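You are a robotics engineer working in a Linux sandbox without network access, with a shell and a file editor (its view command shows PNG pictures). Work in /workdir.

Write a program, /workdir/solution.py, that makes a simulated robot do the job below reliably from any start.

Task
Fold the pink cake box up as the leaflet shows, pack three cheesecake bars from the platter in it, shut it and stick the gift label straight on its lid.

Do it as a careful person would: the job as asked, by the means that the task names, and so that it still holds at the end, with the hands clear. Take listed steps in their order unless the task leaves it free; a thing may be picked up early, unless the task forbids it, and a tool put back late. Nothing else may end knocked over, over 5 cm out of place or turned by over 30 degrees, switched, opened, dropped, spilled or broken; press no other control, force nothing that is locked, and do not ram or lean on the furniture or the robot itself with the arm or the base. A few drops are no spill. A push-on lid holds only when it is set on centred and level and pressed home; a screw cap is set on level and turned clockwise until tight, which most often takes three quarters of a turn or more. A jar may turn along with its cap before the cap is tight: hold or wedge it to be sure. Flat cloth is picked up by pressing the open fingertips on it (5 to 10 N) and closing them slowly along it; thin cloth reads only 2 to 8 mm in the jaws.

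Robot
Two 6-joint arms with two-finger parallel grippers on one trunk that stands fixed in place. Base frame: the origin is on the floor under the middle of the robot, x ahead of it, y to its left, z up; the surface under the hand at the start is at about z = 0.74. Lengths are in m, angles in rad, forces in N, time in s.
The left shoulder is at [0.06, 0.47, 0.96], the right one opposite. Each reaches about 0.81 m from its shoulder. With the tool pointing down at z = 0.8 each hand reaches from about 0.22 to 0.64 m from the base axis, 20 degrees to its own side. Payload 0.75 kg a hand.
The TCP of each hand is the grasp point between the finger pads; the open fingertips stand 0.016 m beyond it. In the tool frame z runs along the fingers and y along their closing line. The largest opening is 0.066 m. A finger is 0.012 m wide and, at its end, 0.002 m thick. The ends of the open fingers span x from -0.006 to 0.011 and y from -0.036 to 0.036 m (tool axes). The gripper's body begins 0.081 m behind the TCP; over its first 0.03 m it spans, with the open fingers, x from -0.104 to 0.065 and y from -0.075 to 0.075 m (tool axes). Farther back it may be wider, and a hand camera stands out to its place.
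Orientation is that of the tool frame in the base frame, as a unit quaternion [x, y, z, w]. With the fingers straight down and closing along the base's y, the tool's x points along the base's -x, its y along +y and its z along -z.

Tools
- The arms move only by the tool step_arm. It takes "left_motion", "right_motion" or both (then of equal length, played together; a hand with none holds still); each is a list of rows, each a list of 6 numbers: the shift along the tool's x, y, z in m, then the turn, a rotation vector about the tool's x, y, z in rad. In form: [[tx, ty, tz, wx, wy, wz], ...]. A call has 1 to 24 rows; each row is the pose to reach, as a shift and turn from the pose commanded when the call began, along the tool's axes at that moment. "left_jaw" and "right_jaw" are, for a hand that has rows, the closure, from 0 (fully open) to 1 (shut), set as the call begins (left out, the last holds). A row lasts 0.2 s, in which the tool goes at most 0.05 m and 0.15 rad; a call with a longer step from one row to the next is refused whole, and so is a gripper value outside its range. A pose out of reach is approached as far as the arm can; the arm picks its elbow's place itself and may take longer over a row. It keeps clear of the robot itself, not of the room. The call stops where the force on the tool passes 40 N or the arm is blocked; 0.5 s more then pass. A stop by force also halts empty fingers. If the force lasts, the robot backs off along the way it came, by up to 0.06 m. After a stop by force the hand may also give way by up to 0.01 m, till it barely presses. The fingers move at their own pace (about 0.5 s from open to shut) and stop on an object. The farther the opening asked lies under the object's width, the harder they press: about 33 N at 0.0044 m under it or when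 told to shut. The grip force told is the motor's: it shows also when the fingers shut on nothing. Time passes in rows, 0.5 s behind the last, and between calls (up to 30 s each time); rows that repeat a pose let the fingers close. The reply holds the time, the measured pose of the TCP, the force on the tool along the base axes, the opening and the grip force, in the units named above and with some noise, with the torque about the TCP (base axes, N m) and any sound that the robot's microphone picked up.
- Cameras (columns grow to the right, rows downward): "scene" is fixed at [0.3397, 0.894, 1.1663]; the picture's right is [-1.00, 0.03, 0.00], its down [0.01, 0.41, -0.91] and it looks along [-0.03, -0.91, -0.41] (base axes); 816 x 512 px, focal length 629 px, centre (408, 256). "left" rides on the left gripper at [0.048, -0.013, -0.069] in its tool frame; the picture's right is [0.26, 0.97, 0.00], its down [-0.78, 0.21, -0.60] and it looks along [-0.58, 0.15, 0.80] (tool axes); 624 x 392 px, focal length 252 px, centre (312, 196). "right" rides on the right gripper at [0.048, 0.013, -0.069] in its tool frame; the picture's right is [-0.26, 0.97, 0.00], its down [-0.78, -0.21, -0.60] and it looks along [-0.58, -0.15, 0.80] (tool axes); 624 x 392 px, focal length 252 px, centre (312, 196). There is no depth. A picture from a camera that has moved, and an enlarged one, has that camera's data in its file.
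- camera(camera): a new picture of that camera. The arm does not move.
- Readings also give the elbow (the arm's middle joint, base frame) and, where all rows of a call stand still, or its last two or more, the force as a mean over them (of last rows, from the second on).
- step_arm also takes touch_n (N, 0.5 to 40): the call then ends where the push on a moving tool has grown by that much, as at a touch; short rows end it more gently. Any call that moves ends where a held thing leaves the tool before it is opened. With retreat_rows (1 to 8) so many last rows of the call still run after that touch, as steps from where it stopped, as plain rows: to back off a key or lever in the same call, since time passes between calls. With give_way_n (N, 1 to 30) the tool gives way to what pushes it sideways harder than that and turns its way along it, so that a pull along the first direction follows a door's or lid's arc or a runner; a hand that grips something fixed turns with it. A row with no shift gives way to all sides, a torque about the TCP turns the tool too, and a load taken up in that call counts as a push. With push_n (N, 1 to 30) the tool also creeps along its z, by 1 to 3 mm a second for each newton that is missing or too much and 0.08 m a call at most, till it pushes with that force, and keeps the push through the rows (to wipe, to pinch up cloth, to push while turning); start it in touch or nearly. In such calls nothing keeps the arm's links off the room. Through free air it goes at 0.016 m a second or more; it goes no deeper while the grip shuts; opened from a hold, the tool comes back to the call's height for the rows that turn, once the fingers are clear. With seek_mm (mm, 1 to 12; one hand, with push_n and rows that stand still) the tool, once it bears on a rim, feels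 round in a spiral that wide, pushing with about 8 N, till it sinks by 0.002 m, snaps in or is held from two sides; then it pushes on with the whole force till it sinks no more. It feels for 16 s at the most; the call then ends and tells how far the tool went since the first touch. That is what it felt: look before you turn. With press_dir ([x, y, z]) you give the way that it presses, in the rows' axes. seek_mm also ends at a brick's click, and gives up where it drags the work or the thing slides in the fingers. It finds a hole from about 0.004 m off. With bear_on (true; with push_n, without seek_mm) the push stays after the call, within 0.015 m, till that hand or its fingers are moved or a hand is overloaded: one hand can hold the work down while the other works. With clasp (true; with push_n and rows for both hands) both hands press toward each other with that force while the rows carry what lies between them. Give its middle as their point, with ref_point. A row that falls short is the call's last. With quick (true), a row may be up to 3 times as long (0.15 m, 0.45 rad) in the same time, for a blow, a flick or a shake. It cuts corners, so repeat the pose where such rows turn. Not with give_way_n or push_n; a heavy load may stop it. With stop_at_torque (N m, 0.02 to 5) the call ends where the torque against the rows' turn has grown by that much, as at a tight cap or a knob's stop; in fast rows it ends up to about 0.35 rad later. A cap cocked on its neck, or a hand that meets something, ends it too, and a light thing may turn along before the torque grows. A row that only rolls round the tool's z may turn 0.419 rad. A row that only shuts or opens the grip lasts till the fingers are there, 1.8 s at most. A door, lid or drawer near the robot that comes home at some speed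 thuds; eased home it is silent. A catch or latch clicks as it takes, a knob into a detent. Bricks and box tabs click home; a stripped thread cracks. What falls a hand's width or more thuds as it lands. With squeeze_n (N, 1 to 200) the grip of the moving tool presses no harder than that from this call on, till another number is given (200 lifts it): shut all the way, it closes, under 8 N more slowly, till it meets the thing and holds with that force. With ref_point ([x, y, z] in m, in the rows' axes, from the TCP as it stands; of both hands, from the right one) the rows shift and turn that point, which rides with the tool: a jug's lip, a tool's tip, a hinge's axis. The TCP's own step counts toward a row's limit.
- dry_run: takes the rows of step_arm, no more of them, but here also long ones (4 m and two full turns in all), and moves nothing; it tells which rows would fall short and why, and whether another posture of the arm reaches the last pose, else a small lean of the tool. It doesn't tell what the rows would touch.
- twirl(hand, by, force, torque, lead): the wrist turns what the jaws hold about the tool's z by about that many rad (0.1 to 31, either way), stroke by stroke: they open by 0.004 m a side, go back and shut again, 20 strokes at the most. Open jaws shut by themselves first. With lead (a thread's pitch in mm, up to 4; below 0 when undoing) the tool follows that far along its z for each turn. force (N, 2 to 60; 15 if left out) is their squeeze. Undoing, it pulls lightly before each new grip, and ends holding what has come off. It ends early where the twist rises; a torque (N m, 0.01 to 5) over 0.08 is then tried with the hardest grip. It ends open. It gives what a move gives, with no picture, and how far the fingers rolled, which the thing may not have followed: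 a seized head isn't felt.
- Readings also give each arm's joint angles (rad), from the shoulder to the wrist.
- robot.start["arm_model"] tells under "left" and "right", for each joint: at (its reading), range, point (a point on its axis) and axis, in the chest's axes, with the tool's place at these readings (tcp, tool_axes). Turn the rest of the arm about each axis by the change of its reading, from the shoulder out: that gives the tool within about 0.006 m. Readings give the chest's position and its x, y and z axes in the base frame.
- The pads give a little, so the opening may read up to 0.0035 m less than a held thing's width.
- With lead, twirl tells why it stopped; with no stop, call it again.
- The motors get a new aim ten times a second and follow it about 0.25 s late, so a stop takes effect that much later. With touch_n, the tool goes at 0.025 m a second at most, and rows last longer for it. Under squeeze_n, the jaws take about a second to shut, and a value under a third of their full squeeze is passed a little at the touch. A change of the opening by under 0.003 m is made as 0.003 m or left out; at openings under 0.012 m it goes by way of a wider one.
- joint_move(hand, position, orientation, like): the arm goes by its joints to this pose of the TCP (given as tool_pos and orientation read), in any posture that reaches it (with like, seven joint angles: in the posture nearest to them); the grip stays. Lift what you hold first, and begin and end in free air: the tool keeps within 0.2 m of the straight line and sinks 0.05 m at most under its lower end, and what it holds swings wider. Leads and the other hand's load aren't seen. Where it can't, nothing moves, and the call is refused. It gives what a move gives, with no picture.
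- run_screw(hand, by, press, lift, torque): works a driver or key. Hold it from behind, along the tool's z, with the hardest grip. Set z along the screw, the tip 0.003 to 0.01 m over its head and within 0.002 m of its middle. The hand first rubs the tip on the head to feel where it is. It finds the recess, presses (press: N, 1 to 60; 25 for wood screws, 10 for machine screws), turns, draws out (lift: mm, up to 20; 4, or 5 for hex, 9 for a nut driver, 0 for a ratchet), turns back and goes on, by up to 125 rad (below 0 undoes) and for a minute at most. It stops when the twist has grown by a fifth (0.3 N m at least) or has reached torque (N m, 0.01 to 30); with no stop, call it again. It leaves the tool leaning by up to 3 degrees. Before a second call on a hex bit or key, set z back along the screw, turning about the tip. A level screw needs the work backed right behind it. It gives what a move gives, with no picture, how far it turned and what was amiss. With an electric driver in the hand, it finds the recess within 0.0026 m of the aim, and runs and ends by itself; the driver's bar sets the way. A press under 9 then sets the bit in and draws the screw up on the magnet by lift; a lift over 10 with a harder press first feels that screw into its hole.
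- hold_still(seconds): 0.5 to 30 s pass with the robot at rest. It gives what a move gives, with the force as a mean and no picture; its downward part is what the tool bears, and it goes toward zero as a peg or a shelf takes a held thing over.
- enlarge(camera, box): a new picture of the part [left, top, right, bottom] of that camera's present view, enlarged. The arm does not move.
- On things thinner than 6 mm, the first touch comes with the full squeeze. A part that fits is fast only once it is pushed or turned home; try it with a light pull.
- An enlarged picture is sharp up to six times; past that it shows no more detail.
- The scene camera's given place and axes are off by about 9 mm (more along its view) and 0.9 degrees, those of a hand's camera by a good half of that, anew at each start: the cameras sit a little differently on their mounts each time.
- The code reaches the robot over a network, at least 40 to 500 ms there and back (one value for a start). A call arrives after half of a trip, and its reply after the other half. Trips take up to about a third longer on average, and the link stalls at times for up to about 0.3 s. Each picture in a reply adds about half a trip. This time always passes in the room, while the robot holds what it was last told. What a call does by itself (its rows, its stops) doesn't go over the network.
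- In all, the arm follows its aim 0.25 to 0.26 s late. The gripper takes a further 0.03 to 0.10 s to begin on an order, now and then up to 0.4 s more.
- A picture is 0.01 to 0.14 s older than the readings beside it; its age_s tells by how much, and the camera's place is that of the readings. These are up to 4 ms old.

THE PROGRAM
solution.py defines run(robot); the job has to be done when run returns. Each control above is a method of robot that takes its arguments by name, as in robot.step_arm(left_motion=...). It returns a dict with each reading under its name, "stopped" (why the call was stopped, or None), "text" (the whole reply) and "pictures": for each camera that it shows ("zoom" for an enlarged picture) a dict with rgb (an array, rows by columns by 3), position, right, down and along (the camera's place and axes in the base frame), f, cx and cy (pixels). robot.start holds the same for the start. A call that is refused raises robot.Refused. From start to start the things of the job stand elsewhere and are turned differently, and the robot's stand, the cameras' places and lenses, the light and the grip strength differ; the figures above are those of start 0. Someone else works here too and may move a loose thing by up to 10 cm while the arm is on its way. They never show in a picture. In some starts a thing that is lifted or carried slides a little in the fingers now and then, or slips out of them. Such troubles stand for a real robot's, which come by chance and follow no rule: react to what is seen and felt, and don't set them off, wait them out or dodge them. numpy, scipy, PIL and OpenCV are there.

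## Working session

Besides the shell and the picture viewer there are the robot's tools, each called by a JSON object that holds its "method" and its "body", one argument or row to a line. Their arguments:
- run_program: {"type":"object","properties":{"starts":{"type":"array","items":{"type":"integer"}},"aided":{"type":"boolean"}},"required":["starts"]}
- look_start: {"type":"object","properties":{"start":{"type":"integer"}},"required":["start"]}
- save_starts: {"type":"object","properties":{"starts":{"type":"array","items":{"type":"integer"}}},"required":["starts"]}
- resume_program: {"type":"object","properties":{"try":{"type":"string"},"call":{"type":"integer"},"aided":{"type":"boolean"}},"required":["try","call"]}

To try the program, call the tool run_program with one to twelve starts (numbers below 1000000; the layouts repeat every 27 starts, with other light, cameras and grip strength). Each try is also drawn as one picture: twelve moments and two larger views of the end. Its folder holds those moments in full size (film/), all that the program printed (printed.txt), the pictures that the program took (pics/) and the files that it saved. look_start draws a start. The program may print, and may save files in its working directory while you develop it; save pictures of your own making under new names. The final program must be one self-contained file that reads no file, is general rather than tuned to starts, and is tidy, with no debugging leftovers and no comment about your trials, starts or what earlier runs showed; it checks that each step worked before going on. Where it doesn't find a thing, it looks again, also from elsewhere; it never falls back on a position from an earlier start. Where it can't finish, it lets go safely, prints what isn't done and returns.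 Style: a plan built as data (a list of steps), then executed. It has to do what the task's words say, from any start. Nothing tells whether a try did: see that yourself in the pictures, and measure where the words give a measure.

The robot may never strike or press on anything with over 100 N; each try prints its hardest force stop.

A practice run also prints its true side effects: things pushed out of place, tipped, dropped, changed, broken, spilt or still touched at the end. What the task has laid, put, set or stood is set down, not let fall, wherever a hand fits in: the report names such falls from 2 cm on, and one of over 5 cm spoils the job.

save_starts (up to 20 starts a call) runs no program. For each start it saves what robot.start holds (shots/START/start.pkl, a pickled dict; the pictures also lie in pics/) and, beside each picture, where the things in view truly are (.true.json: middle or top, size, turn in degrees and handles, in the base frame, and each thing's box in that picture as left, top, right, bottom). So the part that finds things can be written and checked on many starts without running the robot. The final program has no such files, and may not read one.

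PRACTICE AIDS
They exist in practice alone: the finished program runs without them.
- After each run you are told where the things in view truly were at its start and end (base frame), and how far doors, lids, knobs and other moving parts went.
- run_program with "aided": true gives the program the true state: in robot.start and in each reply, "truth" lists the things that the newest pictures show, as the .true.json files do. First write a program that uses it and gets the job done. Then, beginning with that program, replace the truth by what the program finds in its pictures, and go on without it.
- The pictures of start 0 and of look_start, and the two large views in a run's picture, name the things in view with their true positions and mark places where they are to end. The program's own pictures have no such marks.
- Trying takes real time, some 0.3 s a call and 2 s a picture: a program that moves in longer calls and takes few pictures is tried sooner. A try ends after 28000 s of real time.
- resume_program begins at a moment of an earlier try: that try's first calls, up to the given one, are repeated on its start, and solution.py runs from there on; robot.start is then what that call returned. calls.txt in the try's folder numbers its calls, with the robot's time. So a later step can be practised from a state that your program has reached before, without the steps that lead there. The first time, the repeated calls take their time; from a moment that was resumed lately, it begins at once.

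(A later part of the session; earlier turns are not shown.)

```bash
cd /workdir; cat src/g_bench.py; cat src/b_arm.py
```

```text
AHEAD = flat(0, 0, TABLE, -90)  # a frame like the box's, with x to the robot's right and y ahead of it
PARK = (250, 295, 230), (27, -2), (-1, 0)
VIEWPOINTS = [PARK, ((330, 380, 330), (25, 0), (-1, 0)), ((230, 260, 340), (10, -10), (-1, 1))]
LOOKOUTS = [((y, 430, 360), (0, 0), (-1, 0)) for y in (450, 540, 630, 360)] + [((450, x, 360), (0, -10), (-0.5, 1)) for x in (260, 400)]
SURVEY = [((300, 290, 260), (0, -12), (0, 1)), ((160, 360, 280), (6, -38), (-0.3, 1)), ((160, 290, 150), (10, -25), (-0.8, 1)),
          ((240, 330, 160), (40, 0), (-1, 0)), ((220, 460, 180), (12, 10), (-1, -0.7)), ((140, 500, 190), (8, 12), (-0.2, -1)), PARK]
SIDE = {-1: 'left', 1: 'right'}


def hand_pose(frame, s, tip, lean=(0, 0), mount=(0, -1)):
    """A hand with its fingertips at a point (mm), its back leaning toward x and y (degrees) and the mount of its
    camera pointing a way. With s = -1 all is mirrored to the left."""
    mirror = np.array([s, 1, 1])
    R = axes(-mirror * (*np.tan(np.radians(lean)), 1), -mirror * (*mount, 0))
    return frame @ pose(mirror * tip * MM - R @ TIP, R)


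def straddle(T, way, width):
    """An open hand with one fingertip where the shut hand has both, and the other one toward a side."""
    return pose(T[:3, 1] * np.sign(T[:3, 1] @ way) * width / 2 * MM) @ T


def on_label(label, y, z, down):
    """A hand that reaches along a label to a point (mm) on or over its middle line, pointing down by an angle."""
    return label @ pose(np.array([0, y, z]) * MM, axes((0, cosd(down), -sind(down)), (1, 0, 0))) @ pose(-TIP)


def raised(T, height):
    return pose(UP * height * MM) @ T


def drawn_back(T, distance):
    return T @ pose([0, 0, -distance * MM])


class Bench:
    """The robot with what it has seen of the box and the room: looking, holding and dragging."""

    def __init__(self, api):
        self.bot = Robot(api)
        self.cameras = {'scene': Camera('scene'), **{arm.name: Camera(arm.name, arm) for arm in self.bot.arms}}
        self.room = Room()
        self.box, self.views, self.checked = None, [], False
        self.folds = {}  # the angle at which each crease was left

    def hands(self, s):
        """The arm on one side, and the other one."""
        return self.bot.arms[::-s]

    def way(self, x, y):
        return self.box.frame[:3, :3] @ (x, y, 0)

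    def on(self, s, *place):
        return hand_pose(self.box.frame, s, *place)

    def where(self, arm, local=TIP):
        """A point of the hand in the box's frame, in mm."""
        return apply(inv(self.box.frame) @ arm.pose, local) / MM

    def view(self, name):
        camera = self.cameras[name]
        if not self.bot.rested:  # a picture is older than the readings beside it
            self.bot.wait(0.7)
        return View(camera, self.bot.api.camera(camera=name)['pictures'][name], camera.arm and camera.arm.q)

    def park(self, *sides, place=PARK):
        for s in sides or (1, -1):
            arm, goal = self.hands(s)[0], hand_pose(AHEAD, s, *place)
            if np.abs(arm.goal - goal).max() > 0.01 or arm.width < 0.06:
                self.bot.swing(arm, goal, jaw=66)

    def withdraw(self):
        """Let go of the card and draw back whichever hand is near it, one that holds it down last."""
        for arm in sorted(self.bot.arms, key=lambda arm: -arm.push[2]):
            self.bot.anchor(arm)
            arm.rest()
            try:
                if arm.tip[2] < TABLE + 0.215:
                    self.bot.go(arm, *[arm.goal] * 3, jaw=66 * (arm.width > MM), squeeze_n=200)
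                    self.bot.go(arm, raised(drawn_back(arm.goal, 55), 15), step=0.015)
                    self.bot.go(arm, raised(arm.goal, max(0, 130 - (arm.tip[2] - TABLE) / MM)))
            except (Trouble, self.bot.api.Refused) as trouble:
                print(f'drawing back: {trouble}')

    def survey(self):
        """Look at the blank from all round, to learn the errors of arms and cameras, and at what stands near it."""
        for arm in self.bot.arms:
            self.bot.anchor(arm)
        views = []
        for place in SURVEY:
            self.bot.move({self.hands(s)[0]: [hand_pose(AHEAD, s, *place)] for s in SIDE}, dict.fromkeys(self.bot.arms, 0), 0.04)
            views += [self.view(name) for name in SIDE.values()]
        views.append(self.view('scene'))
        box, share = calibrate(views[::-1])
        for arm in self.bot.arms:
            arm.goal = arm.chain.fk(arm.q_goal + arm.offset)
        if share < 0.85:
            raise Trouble('the pictures do not agree on the blank')
        foot = find_leaflet(views)
        if foot is None:
            raise Trouble('the leaflet is not in sight')
        self.room.note_leaflet(foot)
        self.seek_bars(box, 3)
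        self.seek_label()
        self.box = box

    def seek_bars(self, box, count):
        """The bars outside the box, seen from as many lookouts as it takes."""
        bars = []
        for place in LOOKOUTS:
            self.bot.swing(self.bot.left, hand_pose(AHEAD, -1, *place), jaw=0)
            bars += [bar for bar in find_bars(self.view('left')) if not near(bar, bars) and not near(bar, [box.frame], 0.09)]
            if len(bars) >= count:
                break
        if not bars:
            raise Trouble('no bar is in sight')
        self.room.note_bars(bars)
        return bars

    def seek_label(self):
        for place in LOOKOUTS:
            self.bot.swing(self.bot.right, hand_pose(AHEAD, 1, *place), jaw=66)
            for label in find_label(self.view('right')):
                self.room.note_label(label)
                return label
        raise Trouble('the label is not in sight')

    def look(self, expected={}, watched=(), likely=True, sides=()):
        """Park the hands and fit the box to all three pictures, with the expected folds or the former ones.
        Where the pictures can hardly tell those apart, it counts whether the expected ones are likely."""
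        guesses = [Box(*self.box.place, {**self.folds, **folds}) for folds in [expected, {}][:1 + bool(expected)]]
        far = [(x, y, yaw) for x in (-0.07, 0, 0.07) for y in (-0.07, 0, 0.07) for yaw in (-25, 0, 25)]
        for place in VIEWPOINTS:
            self.park(*sides, place=place)
            self.views = [self.view(name) for name in self.cameras]
            for shifts, enough in (([(0, 0, 0)], 0.7), (far, 0.55)):
                results = [measure(guess, self.views, watched, shifts) for guess in guesses]
                best = np.argmax([result[0] for result in results] + np.array([12 if likely else -12, 0])[:len(results)])
                _, box, share = results[best]
                if share > enough:
                    self.box, self.checked = box, False
                    self.folds = {**guesses[best].angles, **{name: box.angles[name] for name in watched}}
                    return
        raise Trouble('the box does not look as it should')

    def has_moved(self, arm):
        """Whether the box has left its place, as a hand and the scene camera see it."""
        box = climb(self.box, [self.view(arm.name), self.view('scene')], (20, 8))[1]
        return norm((box.place - self.box.place) * LEVER) > 0.018

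    def glance(self, arm):
        """Make sure, just before it is first touched, that the box is where it was."""
        if not self.checked:
            self.checked = True
            if self.has_moved(arm):
                raise Trouble('the box has been moved')

    def hover(self, arm, spot, high=90):
        """Bring the shut fingertips from above to just over a spot."""
        height = (apply(spot, TIP)[2] - TABLE) / MM
        self.bot.swing(arm, raised(spot, max(high - height, 45)), jaw=0)
        self.glance(arm)
        self.bot.settle(arm, raised(spot, 12))

    def hold(self, arm, spot, force, high=90):
        """Press the shut fingertips on a spot, and keep them there."""
        bot = self.bot
        self.hover(arm, spot, high)
        bot.go(arm, raised(spot, 2))
        bot.go(arm, arm.goal, arm.goal, push=-force * UP)
        if abs(arm.force[2] - force) > 3:
            bot.go(arm, arm.goal, push=arm.push + np.clip(arm.force[2] - force, -8, 8) * UP)
        if apply(spot, TIP)[2] < TABLE + 0.005:
            self.note_height(arm, CARD)

    def note_height(self, arm, height):
        """Correct an arm's reading of its height while its fingertips press on a surface at a known one (mm)."""
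        error = TABLE + height * MM - arm.tip[2]
        if abs(error) < 0.009 and arm.force[2] > 5:
            arm.lift += error

    def let_go(self, arm, rise=80):
        self.bot.go(arm, arm.goal, push=0)
        self.bot.go(arm, raised(arm.goal, rise))

    def handle(self, s):
        """Where a hand holds one side of the box down once the back wall is up."""
        if self.folds.get(f'{SIDE[s]} outer', 0) < 20:
            spot = self.on(s, (145, -25, 3), (0, -10), (1, 0))
            return spot if spot[0, 3] > 0.282 else self.on(s, (145, 0, 3), (18, 0), (1, 0))  # clear of the robot's stand
        if self.folds.get('lid', 0) > 83:
            return self.on(s, (66, -15, 66), (20, 0), (1, 0))
        if self.folds.get(f'{SIDE[s]} outer', 0) > 78:
            return self.on(s, (87, -31, 68), (35, -4), (1, 0))
        return self.on(s, (50, -22, 3), (4, 0), (1, 0))

    def bring(self, need):
        """Drag the box with both hands till it stands as a step needs it."""
        for _ in range(8):
            goal = self.room.station(self.box, need)
            if goal is None:
                return
            route = self.room.route(self.box, goal)
            if self.box.angles['back'] < 30:
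                spots, count = self.room.grips(self.box, route)
                if count < 2:
                    raise Trouble('the hands find no hold on the blank')
                tips = [apply(inv(AHEAD) @ self.box.frame, np.r_[spot[:2], 3] * MM) / MM for spot in spots]
                self.drag([hand_pose(AHEAD, 1, tip, (0, 0), (0, 1)) for tip in tips], route[:count])
            else:
                self.drag([self.handle(s) for s in SIDE], route)
            self.look()
        raise Trouble('the box does not get to its place')

    def drag(self, spots, route, force=9):
        bot = self.bot
        for arm, spot in zip(bot.arms, spots):
            self.hold(arm, spot, force)
        grips = {arm: apply(inv(route[0]) @ arm.goal, TIP) for arm in bot.arms}
        for first in range(1, len(route), 2):
            paths = {}
            for arm, grip in grips.items():
                ways = [apply(frame, grip) - apply(arm.goal, TIP) for frame in route[first:first + 2]]
                paths[arm] = [pose(way) @ arm.goal for way in ways]
                arm.push = 0.5 * force * ways[-1] / max(norm(ways[-1]), 0.005) + UP * (arm.push[2] + 0.5 * (arm.force[2] - force))
            bot.move(paths, step=0.008)
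        for arm in bot.arms:
            arm.push = np.zeros(3)
        for rise in (10, 70):
            bot.move({arm: [raised(arm.goal, rise)] for arm in bot.arms})
        self.box = Box(*route[-1][:2, 3], yaw_of(route[-1]), self.box.angles)

    def pinch(self, arm):
        """Shut the jaws on the card."""
        self.bot.go(arm, *[arm.goal] * 5, jaw=0, squeeze_n=200)
        self.check_jaws(arm, 0.8, 5)

    def check_jaws(self, arm, least, most):
        """Make sure by the jaws' opening (mm) that they hold what they should."""
        if not least < arm.width / MM < most:
            raise Trouble(f'the {arm.name} hand has no proper hold: its jaws read {arm.width / MM:.1f} mm')


TIP = np.array([0.004, 0.0, 0.016])                  # middle of the fingertips, tool frame
STIFFNESS = np.array([80, 250, 220, 70, 103, 12.0])  # of the joints, N m / rad
DEAD_BAND = np.radians([0.3, 0.62, 0.4, 0.12, 0.1, 0.3])
SAG = np.radians([0, 1.8, 1.5, 0, 0, 0])             # per metre of lever


class Trouble(Exception):
    """A step did not go as it should."""


class Arm:
    """One arm. `offset` corrects its joint readings and `lift` its height; `push` is a force that it is to exert."""

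    def __init__(self, name, start):
        self.name = name
        chest = pose(start['chest position'], np.array(start['chest axes']).T)
        self.chain = Chain(start['arm_model'][name], chest)
        self.offset, self.bias, self.heading = np.zeros(6), np.zeros(6), np.zeros(6)
        self.read(start)
        self.lift, self.command, self.anchored = 0, self.raw, False
        self.rest()

    def read(self, reply):
        get = lambda key: np.array(reply[f'{self.name}_{key}'])
        self.raw = pose(get('tool_pos'), Rotation.from_quat(get('orientation')).as_matrix())
        self.q = get('joint angles')[JOINTS]
        J, lever = self.levers(self.q)
        torques = J.T @ np.r_[get('ft_force'), get('ft_torque')]
        trust = 1 / (STIFFNESS * DEAD_BAND + 0.1)
        self.force = np.linalg.lstsq(lever.T * trust[:, None], torques * trust, rcond=None)[0]
        self.width = float(get('gripper_width'))

    def levers(self, q):
        """Jacobians of the tool and of the fingertips."""
        T, J = self.chain.forward(q)
        return J, J[:3] + np.cross(J[3:].T, T[:3, :3] @ TIP).T

    def rest(self):
        """Take the place where the arm stands as its goal."""
        self.goal, self.q_goal = self.pose, self.q
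        self.push = self.pushed = np.zeros(3)

    @property
    def pose(self):
        return pose(UP * self.lift) @ self.chain.fk(self.q + self.offset) @ inv(self.chain.fk(self.q)) @ self.raw

    @property
    def tip(self):
        return apply(self.pose, TIP)

    def within_reach(self, path):
        """As much of a path as the joints allow with some play left."""
        q = self.q_goal + self.offset
        for count, T in enumerate(path):
            q, miss = self.chain.ik(T, q)
            if count and (miss > MM or np.abs(self.chain.range.T - q + self.offset).min() < 0.04):
                return path[:count]
        return path

    def lead(self, path):
        """Commands that lead the soft joints along a path of true poses."""
        q, heading, commands = self.q_goal, self.heading, []
        for T, push in zip(path, np.linspace(self.pushed, self.push, len(path) + 1)[1:]):
            true, miss = self.chain.ik(pose(-UP * self.lift) @ T, q + self.offset)
            if miss > 0.004:
                raise Trouble(f'the {self.name} arm cannot reach {T[:3, 3].round(3)}')
            heading = np.clip(heading + (true - self.offset - q) / np.radians(0.15), -1, 1)
            q = true - self.offset
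            J, lever = self.levers(q)
            ahead = heading * DEAD_BAND + SAG * J[2] + lever.T @ push / STIFFNESS
            commands.append(self.chain.fk(q + ahead + self.bias))
        return commands, q, heading


def subdivide(paths, step, angle):
    """Cut paths of equal length into common short rows; their first poses are left out."""
    rows = {arm: [] for arm in paths}
    for legs in zip(*(zip(path, path[1:]) for path in paths.values())):
        size = max(max(norm(B[:3, 3] - A[:3, 3]) / step, norm(turn_of(A[:3, :3].T @ B[:3, :3])) / angle)
                   for A, B in legs)
        count = max(1, int(np.ceil(size - 1e-6)))
        for arm, (A, B) in zip(paths, legs):
            rows[arm] += [blend(A, B, (i + 1) / count) for i in range(count)]
    return rows


class Robot:
    """Both arms, moved in true poses."""

    def __init__(self, api):
        self.api = api
        self.left, self.right = Arm('left', api.start), Arm('right', api.start)
        self.arms = (self.left, self.right)
        self.heard, self.rested = '', True

    def note(self, reply):
        for arm in self.arms:
            arm.read(reply)
        self.heard += ' '.join(line for line in reply['text'].split('\n') if line.startswith('heard'))
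        self.rested = False
        return reply

    def aim(self, arm, T, q):
        """Go to a pose by the joints, which also makes it the robot's commanded pose."""
        self.note(self.api.joint_move(hand=arm.name, position=T[:3, 3].tolist(), like=np.insert(q, 2, 0).tolist(),
                                      orientation=Rotation.from_matrix(T[:3, :3]).as_quat().tolist()))
        arm.command, arm.anchored = T, True

    def anchor(self, arm):
        """Make the commanded pose known, by one that leaves the arm where it stands."""
        try:
            self.aim(arm, pose(UP * 5 * MM) @ arm.raw, arm.q)
        except self.api.Refused:
            arm.command, arm.anchored = arm.raw, False

    def wait(self, seconds):
        self.note(self.api.hold_still(seconds=seconds))
        self.rested = True

    def play(self, rows, jaws, options):
        """Send one call of rows; tell how many of them were played and what stopped them."""
        call = dict(options)
        for arm in rows:
            steps = [inv(arm.command) @ T for T in rows[arm]]
            call[arm.name + '_motion'] = [np.r_[T[:3, 3], turn_of(T[:3, :3])].tolist() for T in steps]
            if arm in jaws:
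                call[arm.name + '_jaw'] = float(np.clip(1 - jaws[arm] / 66, 0, 1))
        reply = self.note(self.api.step_arm(**call))
        stop = reply['stopped'] or ('out of reach' if 'out of reach' in reply['text'] else None)
        for arm in rows:
            arm.command = rows[arm][-1]
            if stop:
                self.anchor(arm)
        for arm in self.arms:
            if reply['stopped'] and arm not in rows:  # a stop also takes back the command of the idle arm
                former = arm.command
                self.anchor(arm)
                self.play(subdivide({arm: [arm.command, former]}, 0.048, 0.145), {}, {})
        return stop

    def move(self, paths, jaws={}, step=0.03, learn=False, **options):
        """Play paths of equal length together, in rows of at most `step` metres."""
        paths = subdivide({arm: [arm.goal, *path] for arm, path in paths.items()}, step, 0.13)
        plans = {arm: arm.lead(path) for arm, path in paths.items()}
        rest, slips = {arm: plans[arm][0] for arm in paths}, 0
        while any(rest.values()):
            rows = subdivide({arm: [arm.command, *rest[arm]] for arm in paths}, 0.048, 0.145)
            stop = self.play({arm: rows[arm][:24] for arm in rows}, jaws, options)
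            done = 24
            if stop and 'left the tool' in stop and slips < 4:
                done, slips = int(re.search(r'row (\d+)', stop).group(1)) - 1, slips + 1
            elif stop:
                for arm in rows:
                    arm.rest()
                raise Trouble(f'a move fell short: {stop}')
            rest = {arm: rows[arm][done:] for arm in rows}
        for arm, (_, q, heading) in plans.items():
            arm.goal, arm.q_goal, arm.heading, arm.pushed = paths[arm][-1], q, heading, arm.push
            if learn:
                arm.bias += 0.7 * np.clip(q - arm.q, -0.02, 0.02)

    def go(self, arm, *path, jaw=None, push=None, **options):
        """Move one arm; `jaw` is the opening in mm, `push` the force to build up on the way."""
        if push is not None:
            arm.push = push * np.ones(3)
        self.move({arm: list(path)}, {} if jaw is None else {arm: jaw}, **options)

    def settle(self, arm, *path, **options):
        """Move through free air and take up what the arm falls short by."""
        self.go(arm, *path, learn=True, **options)
        for _ in range(2):
            if norm(arm.tip - apply(arm.goal, TIP)) > 1.5 * MM:
                self.go(arm, arm.goal, learn=True)

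    def insist(self, arm, *path, along, most=8, within=1.0, **options):
        """Move against a spring, and push as hard as it takes to get there in one direction."""
        self.go(arm, *path, **options)
        for _ in range(3):
            short = (apply(arm.goal, TIP) - arm.tip) @ along
            if abs(short) < within * MM:
                break
            give = ((along @ arm.levers(arm.q)[1]) ** 2 / STIFFNESS).sum()
            force = arm.push @ along
            self.go(arm, arm.goal, push=arm.push + along * (np.clip(force + 0.8 * short / give, -most, most) - force))

    def swing(self, arm, goal, flipped=False, jaw=None):
        """Go straight to a pose, with any large turn of the wrist made at the higher end, as its ranges allow."""
        q, miss = arm.chain.posture(goal, flipped)
        if miss > 0.004:
            raise Trouble(f'the {arm.name} arm cannot reach {goal[:3, 3].round(3)}')
        if not arm.anchored:
            self.anchor(arm)
        here, start, end = arm.q_goal + arm.offset, arm.goal[:3, 3], goal[:3, 3]
        high = start if start[2] > end[2] else end
        if here[4] * q[4] < 0:
            self.go(arm, arm.goal, *map(arm.chain.fk, arm.chain.stages(start, here, high, here)), step=0.04)
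            for stage in arm.chain.stages(high, here, high, q):
                self.aim(arm, arm.chain.fk(stage - arm.offset), stage - arm.offset)
                arm.rest()
            legs = [(high, q, end, q)]
        elif np.abs(q - here)[3:].max() > 0.9:
            legs = [(start, here, high, here), (high, here, high, q), (high, q, end, q)]
        else:
            legs = [(start, here, end, q)]
        path = [arm.chain.fk(stage) for leg in legs for stage in arm.chain.stages(*leg)]
        self.go(arm, *path[:-1], goal, jaw=jaw, step=0.04)
```

```bash
cd /workdir; for s in 92 28 112 117 121; do echo == $s; grep -v '^  ' runs/100_start$s/log.txt | sed -n '/next 5:/,/next 9:/p' | cut -c1-230; done
```

```text
== 92
== call 221 t=314 next 5:fold the back wall | F=37 LI=22 RI=22 | 0.348 0.001 -86 tilt 0
LOOK 278 4437/0.99 4337/0.88 cpu 2.0 err [-0.6 -5.  -0.8]  || F=30 B=91 LBE=-14 LI=22 RBE=-24 RI=22 | 0.348 -0.001 -87 tilt 0
== call 279 t=403 next 6:fold the left back ear | F=30 B=91 LBE=-14 LI=22 RBE=-24 RI=22 | 0.348 -0.001 -87 tilt 0
STATION [  0.347  -0.006 -87.802] -> [  0.356   0.005 -97.   ]
LIFT left 1.7
LIFT right 1.5
LOOK 306 4780/0.99 cpu 0.8 err [ 0.  -5.6 -1.2]  || F=30 B=88 LBE=-14 LI=22 RBE=-24 RI=22 | 0.356 0.013 -96 tilt 0
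LIFT right 2.2
LOOK 348 4556/0.99 4553/0.99 cpu 3.0 err [ 0.4 -5.9 -0.6]  || F=31 B=90 LBE=84 LI=22 RBE=-24 RI=22 | 0.356 0.012 -97 tilt 0
== call 349 t=526 next 7:fold the right back ear | F=31 B=90 LBE=84 LI=22 RBE=-24 RI=22 | 0.356 0.012 -97 tilt 0
STATION [  0.356   0.006 -97.616] -> [  0.348   0.    -90.   ]
LIFT left 1.4
LIFT right 1.4
LOOK 378 4546/0.98 cpu 0.9 err [-0.2 -5.5 -0.7]  || F=31 B=88 LBE=84 LI=22 RBE=-24 RI=22 | 0.351 0.002 -90 tilt 0
LIFT left 1.6
LOOK 424 4346/0.99 4346/0.98 cpu 3.7 err [ 0.7 -5.7 -1.3] RBE+49 || F=31 B=84 LBE=83 LI=22 RBE=38 RI=22 | 0.369 0.011 -82 tilt 0
== call 425 t=653 next 8:fold the front wall | F=31 B=84 LBE=83 LI=22 RBE=38 RI=22 | 0.369 0.011 -82 tilt 0
STATION [  0.37    0.005 -83.301] -> [  0.348   0.    -90.   ]
LIFT left 1.6
LIFT right 1.8
LOOK 454 4602/0.96 cpu 1.1 err [ 0.2 -6.  -1.4] RBE+49 || F=31 B=84 LBE=83 LI=22 RBE=38 RI=22 | 0.351 0.007 -87 tilt 0
LIFT right 0.6
LOOK 478 4189/0.82 4136/0.65 cpu 2.5 err [ 0.1 -5.7 -1.2] RBE+49 || F=88 B=84 LFE=-13 LBE=83 LI=22 RFE=-13 RBE=38 RI=22 | 0.356 0.005 -89 tilt 0
== call 479 t=762 next 9:fold the left front ear | F=88 B=84 LFE=-13 LBE=83 LI=22 RFE=-13 RBE=38 RI=22 | 0.356 0.005 -89 tilt 0
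== 28
== call 205 t=332 next 5:fold the back wall | F=49 LI=23 RI=22 | 0.325 0.008 -90 tilt 0
LOOK 263 4317/0.99 4200/0.87 cpu 2.0 err [ 8.  -7.4 -1.9] RI-4 || F=40 B=92 LBE=-14 LI=22 RBE=-27 RI=22 | 0.328 0.006 -91 tilt 0
== call 264 t=433 next 6:fold the left back ear | F=40 B=92 LBE=-14 LI=22 RBE=-27 RI=22 | 0.328 0.006 -91 tilt 0
LIFT right 1.7
LOOK 306 4412/0.98 4409/0.98 cpu 2.9 err [ 8.4 -7.3 -1.4]  || F=40 B=89 LBE=83 LI=22 RBE=-27 RI=22 | 0.328 0.005 -92 tilt 0
== call 307 t=512 next 7:fold the right back ear | F=40 B=89 LBE=83 LI=22 RBE=-27 RI=22 | 0.328 0.005 -92 tilt 0
STATION [  0.336  -0.002 -93.377] -> [  0.34   0.02 -90.  ]
LIFT left 3.0
LIFT right 1.2
LOOK 337 4466/0.99 cpu 1.1 err [ 9.  -8.2 -1.9]  || F=40 B=86 LBE=83 LI=22 RBE=-27 RI=22 | 0.332 0.029 -88 tilt 0
LIFT left 2.6
LOOK 383 4290/0.97 4292/0.97 cpu 3.8 err [ 8.8 -8.4 -2. ] RBE+47 || F=41 B=83 LBE=83 LI=22 RBE=37 RI=22 | 0.352 0.039 -80 tilt 0
== call 384 t=657 next 8:fold the front wall | F=41 B=83 LBE=83 LI=22 RBE=37 RI=22 | 0.352 0.039 -80 tilt 0
STATION [  0.361   0.031 -82.008] -> [  0.348   0.    -90.   ]
LIFT left 2.9
LIFT right 1.3
LOOK 415 4588/0.94 cpu 1.0 err [ 7.9 -7.5 -1.8] RBE+47 || F=41 B=83 LBE=83 LI=22 RBE=37 RI=22 | 0.340 0.006 -88 tilt 0
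LIFT right -0.1
LOOK 439 4136/0.85 4137/0.67 cpu 2.5 err [ 8.6 -8.1 -1.5] RBE+47 || F=88 B=83 LFE=-12 LBE=83 LI=22 RFE=-12 RBE=37 RI=22 | 0.342 0.005 -89 tilt 0
== call 440 t=777 next 9:fold the left front ear | F=88 B=83 LFE=-12 LBE=83 LI=22 RFE=-12 RBE=37 RI=22 | 0.342 0.005 -89 tilt 0
== 112
== call 265 t=413 next 5:fold the back wall | F=40 LI=22 RI=22 | 0.338 -0.003 -89 tilt 0
LOOK 322 4269/0.98 4146/0.87 cpu 2.5 err [-0.8 -0.3  0.3] RI-4 || F=32 B=91 LBE=-16 LI=22 RBE=-25 RI=22 | 0.339 -0.004 -88 tilt 0
== call 323 t=509 next 6:fold the left back ear | F=32 B=91 LBE=-16 LI=22 RBE=-25 RI=22 | 0.339 -0.004 -88 tilt 0
STATION [  0.338  -0.004 -87.731] -> [  0.349   0.036 -94.   ]
LIFT left -1.1
LIFT right 1.7
LOOK 352 4495/0.99 cpu 0.8 err [ 0.3  0.1 -0.6] RI-4 || F=32 B=88 LBE=-16 LI=22 RBE=-25 RI=22 | 0.349 0.035 -93 tilt 0
LIFT right 1.9
LOOK 394 4348/0.98 4347/0.98 cpu 3.9 err [ 0.1 -0.5 -0.5] LBE+4 || F=32 B=88 LBE=84 LI=22 RBE=-24 RI=22 | 0.349 0.036 -93 tilt 0
== call 395 t=642 next 7:fold the right back ear | F=32 B=88 LBE=84 LI=22 RBE=-24 RI=22 | 0.349 0.036 -93 tilt 0
STATION [  0.349   0.035 -93.461] -> [  0.345   0.005 -90.   ]
LIFT left -1.0
LIFT right 1.9
LOOK 425 4363/0.97 cpu 1.1 err [-0.6 -0.7 -0.5] LBE+4 RI-4 || F=32 B=86 LBE=84 LI=22 RBE=-24 RI=22 | 0.347 0.003 -89 tilt 0
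LIFT left -1.0
LOOK 472 4048/0.96 4048/0.96 cpu 3.7 err [ 0.1 -0.5  0.3] LBE+4 RBE+61 RI-4 || F=33 B=85 LBE=84 LI=22 RBE=31 RI=22 | 0.365 0.014 -82 tilt 0
== call 473 t=781 next 8:fold the front wall | F=33 B=85 LBE=84 LI=22 RBE=31 RI=22 | 0.365 0.014 -82 tilt 0
STATION [  0.365   0.014 -81.699] -> [  0.348   0.    -90.   ]
LIFT left -0.9
LIFT right 1.5
LOOK 501 4362/0.96 cpu 0.7 err [-0.3 -0.2  0.3] LBE+4 RBE+61 RI-4 || F=33 B=84 LBE=84 LI=22 RBE=31 RI=22 | 0.347 0.000 -90 tilt 0
LIFT right 0.0
LOOK 525 4001/0.91 3937/0.76 cpu 2.1 err [-0.8  0.2 -0.2] LBE+4 RBE+61 RI-4 || F=90 B=84 LFE=-18 LBE=84 LI=22 RFE=-18 RBE=31 RI=22 | 0.357 -0.002 -92 tilt 0
== call 526 t=892 next 9:fold the left front ear | F=90 B=84 LFE=-18 LBE=84 LI=22 RFE=-18 RBE=31 RI=22 | 0.357 -0.002 -92 tilt 0
== 117
== call 228 t=354 next 5:fold the back wall | F=43 LI=22 RI=22 | 0.356 0.011 -91 tilt 0
LOOK 286 4184/1.00 4101/0.89 cpu 1.8 err [-1.7 -2.4 -0.3]  || F=34 B=91 LBE=-14 LI=22 RBE=-23 RI=22 | 0.356 0.008 -92 tilt 0
== call 287 t=452 next 6:fold the left back ear | F=34 B=91 LBE=-14 LI=22 RBE=-23 RI=22 | 0.356 0.008 -92 tilt 0
LIFT right 2.2
LOOK 329 4124/0.99 4123/0.99 cpu 3.0 err [-1.9 -2.3 -0.8]  || F=34 B=89 LBE=83 LI=22 RBE=-23 RI=22 | 0.357 0.007 -92 tilt 0
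== call 330 t=531 next 7:fold the right back ear | F=34 B=89 LBE=83 LI=22 RBE=-23 RI=22 | 0.357 0.007 -92 tilt 0
STATION [  0.355   0.005 -92.811] -> [  0.348   0.015 -89.5  ]
LIFT left -0.9
LIFT right 2.0
LOOK 361 4121/0.99 cpu 0.9 err [-1.8 -2.3 -0.7]  || F=34 B=88 LBE=83 LI=22 RBE=-23 RI=22 | 0.350 0.017 -89 tilt 0
LIFT left -0.8
LOOK 402 3745/0.99 3745/0.99 cpu 3.9 err [-1.4 -3.4 -0.2]  || F=35 B=87 LBE=83 LI=22 RBE=62 RI=22 | 0.366 0.024 -83 tilt 0
STATION [  0.365   0.021 -83.232] -> [  0.348   0.015 -89.5  ]
LIFT left -0.9
LIFT right 1.6
LOOK 430 4204/0.98 cpu 1.1 err [-1.8 -3.1 -1. ]  || F=35 B=86 LBE=83 LI=22 RBE=62 RI=22 | 0.353 0.019 -87 tilt 0
LIFT left -0.6
LOOK 471 4036/1.00 4035/1.00 cpu 3.3 err [-2.2 -2.5 -0.4]  || F=35 B=90 LBE=83 LI=22 RBE=81 RI=22 | 0.352 0.018 -88 tilt 0
== call 472 t=798 next 8:fold the front wall | F=35 B=90 LBE=83 LI=22 RBE=81 RI=22 | 0.352 0.018 -88 tilt 0
LIFT right 0.8
LOOK 497 3478/0.94 3485/0.88 cpu 2.2 err [-2.  -2.6 -0.5]  || F=86 B=90 LFE=-6 LBE=83 LI=22 RFE=-6 RBE=80 RI=22 | 0.352 0.018 -88 tilt 0
== call 498 t=860 next 9:fold the left front ear | F=86 B=90 LFE=-6 LBE=83 LI=22 RFE=-6 RBE=80 RI=22 | 0.352 0.018 -88 tilt 0
== 121
== call 225 t=343 next 5:fold the back wall | F=37 LI=23 RI=23 | 0.320 -0.005 -90 tilt 0
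LOOK 282 5205/0.98 5102/0.87 cpu 2.0 err [1.8 3.9 0. ]  || F=30 B=90 LBE=-12 LI=23 RBE=-19 RI=23 | 0.319 -0.005 -91 tilt 0
== call 283 t=437 next 6:fold the left back ear | F=30 B=90 LBE=-12 LI=23 RBE=-19 RI=23 | 0.319 -0.005 -91 tilt 0
STATION [  0.321  -0.001 -90.955] -> [  0.352   0.005 -96.5  ]
LIFT left 0.9
LIFT right 0.7
LOOK 314 5451/0.98 cpu 0.8 err [1.2 3.6 0.9]  || F=30 B=85 LBE=-12 LI=23 RBE=-19 RI=23 | 0.350 0.003 -98 tilt 0
LIFT right 1.1
LOOK 356 5217/0.98 5217/0.98 cpu 3.3 err [0.9 3.4 0.7]  || F=30 B=89 LBE=84 LI=23 RBE=-19 RI=22 | 0.351 0.003 -98 tilt 0
== call 357 t=570 next 7:fold the right back ear | F=30 B=89 LBE=84 LI=23 RBE=-19 RI=22 | 0.351 0.003 -98 tilt 0
STATION [  0.352   0.006 -97.35 ] -> [  0.34    0.005 -90.   ]
LIFT left 1.4
LIFT right 1.1
LOOK 387 5376/0.97 cpu 1.0 err [1.  3.3 0.8]  || F=30 B=88 LBE=84 LI=23 RBE=-19 RI=22 | 0.343 0.000 -92 tilt 0
LIFT left 1.5
PRINT fold the right back ear: the right arm cannot reach [ 0.382 -0.109  0.79 ]
LOOK 416 5338/0.98 5337/0.98 cpu 3.9 err [1.9 3.4 0.8]  || F=30 B=88 LBE=84 LI=23 RBE=-19 RI=22 | 0.342 0.001 -92 tilt 0
LIFT left 1.3
LOOK 458 5218/0.97 5219/0.97 cpu 3.3 err [1.5 3.3 0.4]  || F=30 B=90 LBE=84 LI=23 RBE=83 RI=22 | 0.343 0.002 -91 tilt 0
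== call 459 t=753 next 8:fold the front wall | F=30 B=90 LBE=84 LI=23 RBE=83 RI=22 | 0.343 0.002 -91 tilt 0
LIFT right -0.6
LOOK 483 4692/0.88 4679/0.75 cpu 1.9 err [1.3 3.7 0.1]  || F=89 B=89 LFE=-13 LBE=84 LI=23 RFE=-13 RBE=83 RI=22 | 0.345 0.002 -91 tilt 0
== call 484 t=812 next 9:fold the left front ear | F=89 B=89 LFE=-13 LBE=84 LI=23 RFE=-13 RBE=83 RI=22 | 0.345 0.002 -91 tilt 0
```

```bash
cd /workdir; sed -n '/^LOOK 378/,/^LOOK 424/p' runs/100_start92/log.txt | cut -c1-200; echo; sed -n '/^LOOK 430/,/^LOOK 471/p' runs/100_start117/log.txt | cut -c1-200 | tail -32;  ls runs/100_start92/pics | sed -n '1,200p' | tr '\n' ' '
```

```text
LOOK 378 4546/0.98 cpu 0.9 err [-0.2 -5.5 -0.7]  || F=31 B=88 LBE=84 LI=22 RBE=-24 RI=22 | 0.351 0.002 -90 tilt 0
  379 step hover:1072<hold:1079 L[-246.2  -54.7  240. ] F[ 0  2 -1] w0.0
  380 step hover:1072<hold:1079 L[-141.9  -23.8   95.2] F[-2 -1  1] w0.0
  381 hold has_moved:1059<glance:1066
  382 came has_moved:1059<glance:1066 left
  383 came has_moved:1059<glance:1066 scene
  384 step hover:1074<hold:1079 L[-138.8  -21.3   19.8] F[1 1 0] w0.0
  385 step hover:1074<hold:1079 L[-143.2  -24.9   15. ] F[0 1 1] w0.0
  386 step hover:1074<hold:1079 L[-144.7  -25.7   14.7] F[0 0 1] w0.0
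  387 step hold:1080<fold_back_ear:1287 L[-145.1  -25.8    4.9] F[0 0 1] w0.0
  388 step hold:1081<fold_back_ear:1287 L[-146.3  -26.5    2.6] F[ 0  2 21] w0.0
LIFT left 1.6
  389 step take_back_ear:1270<fold_back_ear:1288 R[248.7 -50.3 231.2] F[ 0 -1 -1] w66.0
  390 join take_back_ear:1270<fold_back_ear:1288
  391 join take_back_ear:1270<fold_back_ear:1288
  392 join take_back_ear:1270<fold_back_ear:1288
  393 join take_back_ear:1270<fold_back_ear:1288
  394 join take_back_ear:1270<fold_back_ear:1288
  395 step take_back_ear:1270<fold_back_ear:1288 R[176.5  28.1 167.7] F[ 1 -2  1] w66.0
  396 step take_back_ear:1271<fold_back_ear:1288 R[158.4  42.9  77.6] F[ 2 -2  1] w66.0
  397 step take_back_ear:1271<fold_back_ear:1288 R[156.   41.6  75.2] F[ 2 -1  0] w66.0
  398 step take_back_ear:1271<fold_back_ear:1288 R[155.1  40.3  74.8] F[1 0 0] w66.0
  399 step take_back_ear:1272<fold_back_ear:1288 R[112.8  55.8  37.3] F[5 1 3] w66.0
  400 step take_back_ear:1273<fold_back_ear:1288 R[125.1  68.1  36.3] F[9 4 2] w25.1
  401 step pinch:1146<take_back_ear:1274 R[108.8  52.5  37.9] F[ 5 -1  4] w1.8
  402 step turn_ear:1279<fold_back_ear:1288 R[83.9 36.4 30.9] F[-2  1 -1] w0.0 stopped in row 15 (right hand): the held thing left the tool; the commanded pose is now the measured one
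  403 join turn_ear:1279<fold_back_ear:1288
  404 join turn_ear:1279<fold_back_ear:1288
  405 step turn_ear:1279<fold_back_ear:1288 L[-151.   -26.6    2.8] F[-2  0 23] w0.0
  406 step turn_ear:1279<fold_back_ear:1288 R[80.1 44.6 32.8] F[ 4 -1  1] w0.0
  407 hold turn_ear:1280<fold_back_ear:1288 L[-150.9  -26.6    2.8] F[-3 -1 25] w0.0
  408 step turn_ear:1281<fold_back_ear:1288 R[93.6 39.6 33.4] F[-3  1 -2] w0.0
  409 step turn_ear:1282<fold_back_ear:1288 R[93.8 39.5 33.4] F[-1  0 -1] w24.0
  410 step fold_back_ear:1289<carry_out:1682 R[ 98.4 -17.4 125.3] F[-3  1 -1] w24.0
  411 step park:981<fold_back_ear:1290 R[250.4 -42.2 233.4] F[-1  0  0] w24.0
  412 join park:981<fold_back_ear:1290
  413 join park:981<fold_back_ear:1290
  414 join park:981<fold_back_ear:1290
  415 join park:981<fold_back_ear:1290
  416 step park:981<fold_back_ear:1290 R[247.5 -54.9 228.3] F[ 0 -2 -1] w65.8
  417 step let_go:1094<fold_back_ear:1291 L[-150.3  -26.7    2.8] F[-3 -3  6] w0.0
  418 step let_go:1095<fold_back_ear:1291 L[-146.4  -25.6  123.7] F[ 0  0 -2] w0.0
  419 step park:981<look:1045 L[-254.5  -61.   229.2] F[0 0 0] w66.0
  420 step park:981<look:1045 L[-254.1  -58.6  229.7] F[0 0 1] w66.0
  421 hold look:1046<carry_out:1689
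  422 came look:1046<carry_out:1689 scene
  423 came look:1046<carry_out:1689 left
  424 came look:1046<carry_out:1689 right
LOOK 424 4346/0.99 4346/0.98 cpu 3.7 err [ 0.7 -5.7 -1.3] RBE+49 || F=31 B=84 LBE=83 LI=22 RBE=38 RI=22 | 0.369 0.011 -82 tilt 0

LIFT left -0.6
  442 step take_back_ear:1270<fold_back_ear:1288 R[261.2 -62.1 234.2] F[ 1 -1  1] w65.9
  443 join take_back_ear:1270<fold_back_ear:1288
  444 join take_back_ear:1270<fold_back_ear:1288
  445 join take_back_ear:1270<fold_back_ear:1288
  446 step take_back_ear:1270<fold_back_ear:1288 R[126.2 -18.5 168.2] F[ 2 -1  0] w65.9
  447 step take_back_ear:1271<fold_back_ear:1288 R[113.9   3.4  78.8] F[ 1 -1 -1] w40.1
  448 step take_back_ear:1271<fold_back_ear:1288 R[112.8   5.4  79.7] F[ 0 -1  1] w40.1
  449 step take_back_ear:1271<fold_back_ear:1288 R[117.5   4.2  77. ] F[0 0 1] w40.1
  450 step take_back_ear:1272<fold_back_ear:1288 R[100.2  37.8  37.4] F[ 1 -2  2] w40.1
  451 step take_back_ear:1273<fold_back_ear:1288 R[100.3  38.5  36.9] F[ 1 -1  1] w23.9
  452 step pinch:1146<take_back_ear:1274 R[99.1 38.3 37. ] F[ 2 -2  2] w1.7
  453 step turn_ear:1279<fold_back_ear:1288 R[74.6 37.1 34.9] F[2 0 1] w1.7
  454 hold turn_ear:1280<fold_back_ear:1288 L[-147.1  -26.7    2.8] F[ 0  1 25] w0.0
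  455 step turn_ear:1281<fold_back_ear:1288 R[89.2 30.6 35. ] F[-2 -2  1] w1.7
  456 step turn_ear:1282<fold_back_ear:1288 R[93.1 35.  35.3] F[-2  1 -2] w23.8
  457 step fold_back_ear:1289<carry_out:1682 R[ 98.8 -21.1 127. ] F[-2  1 -1] w23.8
  458 step park:981<fold_back_ear:1290 R[268.2 -57.5 231.2] F[-3  0  0] w23.8
  459 join park:981<fold_back_ear:1290
  460 join park:981<fold_back_ear:1290
  461 join park:981<fold_back_ear:1290
  462 join park:981<fold_back_ear:1290
  463 step park:981<fold_back_ear:1290 R[264.3 -68.4 228.9] F[-1  0 -3] w65.9
  464 step let_go:1094<fold_back_ear:1291 L[-146.9  -26.9    2.9] F[ 1 -1  4] w0.0
  465 step let_go:1095<fold_back_ear:1291 L[-143.5  -26.1  128.7] F[ 0  0 -2] w0.0
  466 step park:981<look:1045 L[-236.3  -49.8  232.7] F[-1 -2 -1] w65.5
  467 step park:981<look:1045 L[-235.6  -46.7  232.6] F[1 0 1] w65.5
  468 hold look:1046<carry_out:1689
  469 came look:1046<carry_out:1689 scene
  470 came look:1046<carry_out:1689 left
  471 came look:1046<carry_out:1689 right
LOOK 471 4036/1.00 4035/1.00 cpu 3.3 err [-2.2 -2.5 -0.4]  || F=35 B=90 LBE=83 LI=22 RBE=81 RI=22 | 0.352 0.018 -88 tilt 0
000_left.json 000_left.png 000_right.json 000_right.png 000_scene.json 000_scene.png 005_left.json 005_left.png 006_right.json 006_right.png 010_left.json 010_left.png 011_right.json 011_right.png 015_left.json 015_left.png 016_right.json 016_right.png 019_left.json 019_left.png 020_right.json 020_right.png 024_left.json 024_left.png 025_right.json 025_right.png 028_left.json 028_left.png 029_right.json 029_right.png 033_left.json 033_left.png 034_right.json 034_right.png 035_scene.json 035_scene.png 039_left.json 039_left.png 043_right.json 043_right.png 048_scene.json 048_scene.png 049_left.json 049_left.png 050_right.json 050_right.png 055_left.json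 055_left.png 056_scene.json 056_scene.png 085_scene.json 085_scene.png 086_left.json 086_left.png 087_right.json 087_right.png 090_left.json 090_left.png 091_scene.json 091_scene.png 111_scene.json 111_scene.png 112_left.json 112_left.png 113_right.json 113_right.png 118_left.json 118_left.png 119_scene.json 119_scene.png 138_scene.json 138_scene.png 139_left.json 139_left.png 140_right.json 140_right.png 145_left.json 145_left.png 146_scene.json 146_scene.png 171_scene.json 171_scene.png 172_left.json 172_left.png 173_right.json 173_right.png 176_left.json 176_left.png 177_scene.json 177_scene.png 198_scene.json 198_scene.png 199_left.json 199_left.png 200_right.json 200_right.png 203_left.json 203_left.png 204_scene.json 204_scene.png 222_scene.json 222_scene.png 223_left.json 223_left.png 224_right.json 224_right.png 228_right.json 228_right.png 229_scene.json 229_scene.png 247_scene.json 247_scene.png 248_left.json 248_left.png 249_right.json 249_right.png 265_right.json 265_right.png 266_scene.json 266_scene.png 270_left.json 270_left.png 271_scene.json 271_scene.png 290_scene.json 290_scene.png 308_scene.json 308_scene.png 309_left.json 309_left.png 310_right.json 310_right.png 315_left.json 315_left.png 316_scene.json 316_scene.png 337_scene.json 337_scene.png 338_left.json 338_left.png 339_right.json 339_right.png 343_right.json 343_right.png 344_scene.json 344_scene.png 381_scene.json 381_scene.png 382_left.json 382_left.png 383_right.json 383_right.png 388_left.json 388_left.png 389_scene.json 389_scene.png 412_scene.json 412_scene.png 413_left.json 413_left.png 414_right.json 414_right.png 418_left.json 418_left.png 419_scene.json 419_scene.png 459_scene.json 459_scene.png 460_left.json 460_left.png 461_right.json 461_right.png 466_left.json 466_left.png 467_scene.json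 467_scene.png 490_scene.json 490_scene.png 491_left.json 491_left.png 492_right.json 492_right.png 496_right.json 496_right.png 497_scene.json 497_scene.png 515_scene.json 515_scene.png 516_left.json 516_left.png 517_right.json 517_right.png 522_right.json 522_right.png 523_scene.json 523_scene.png 546_scene.json 546_scene.png 547_left.json 547_left.png 
```

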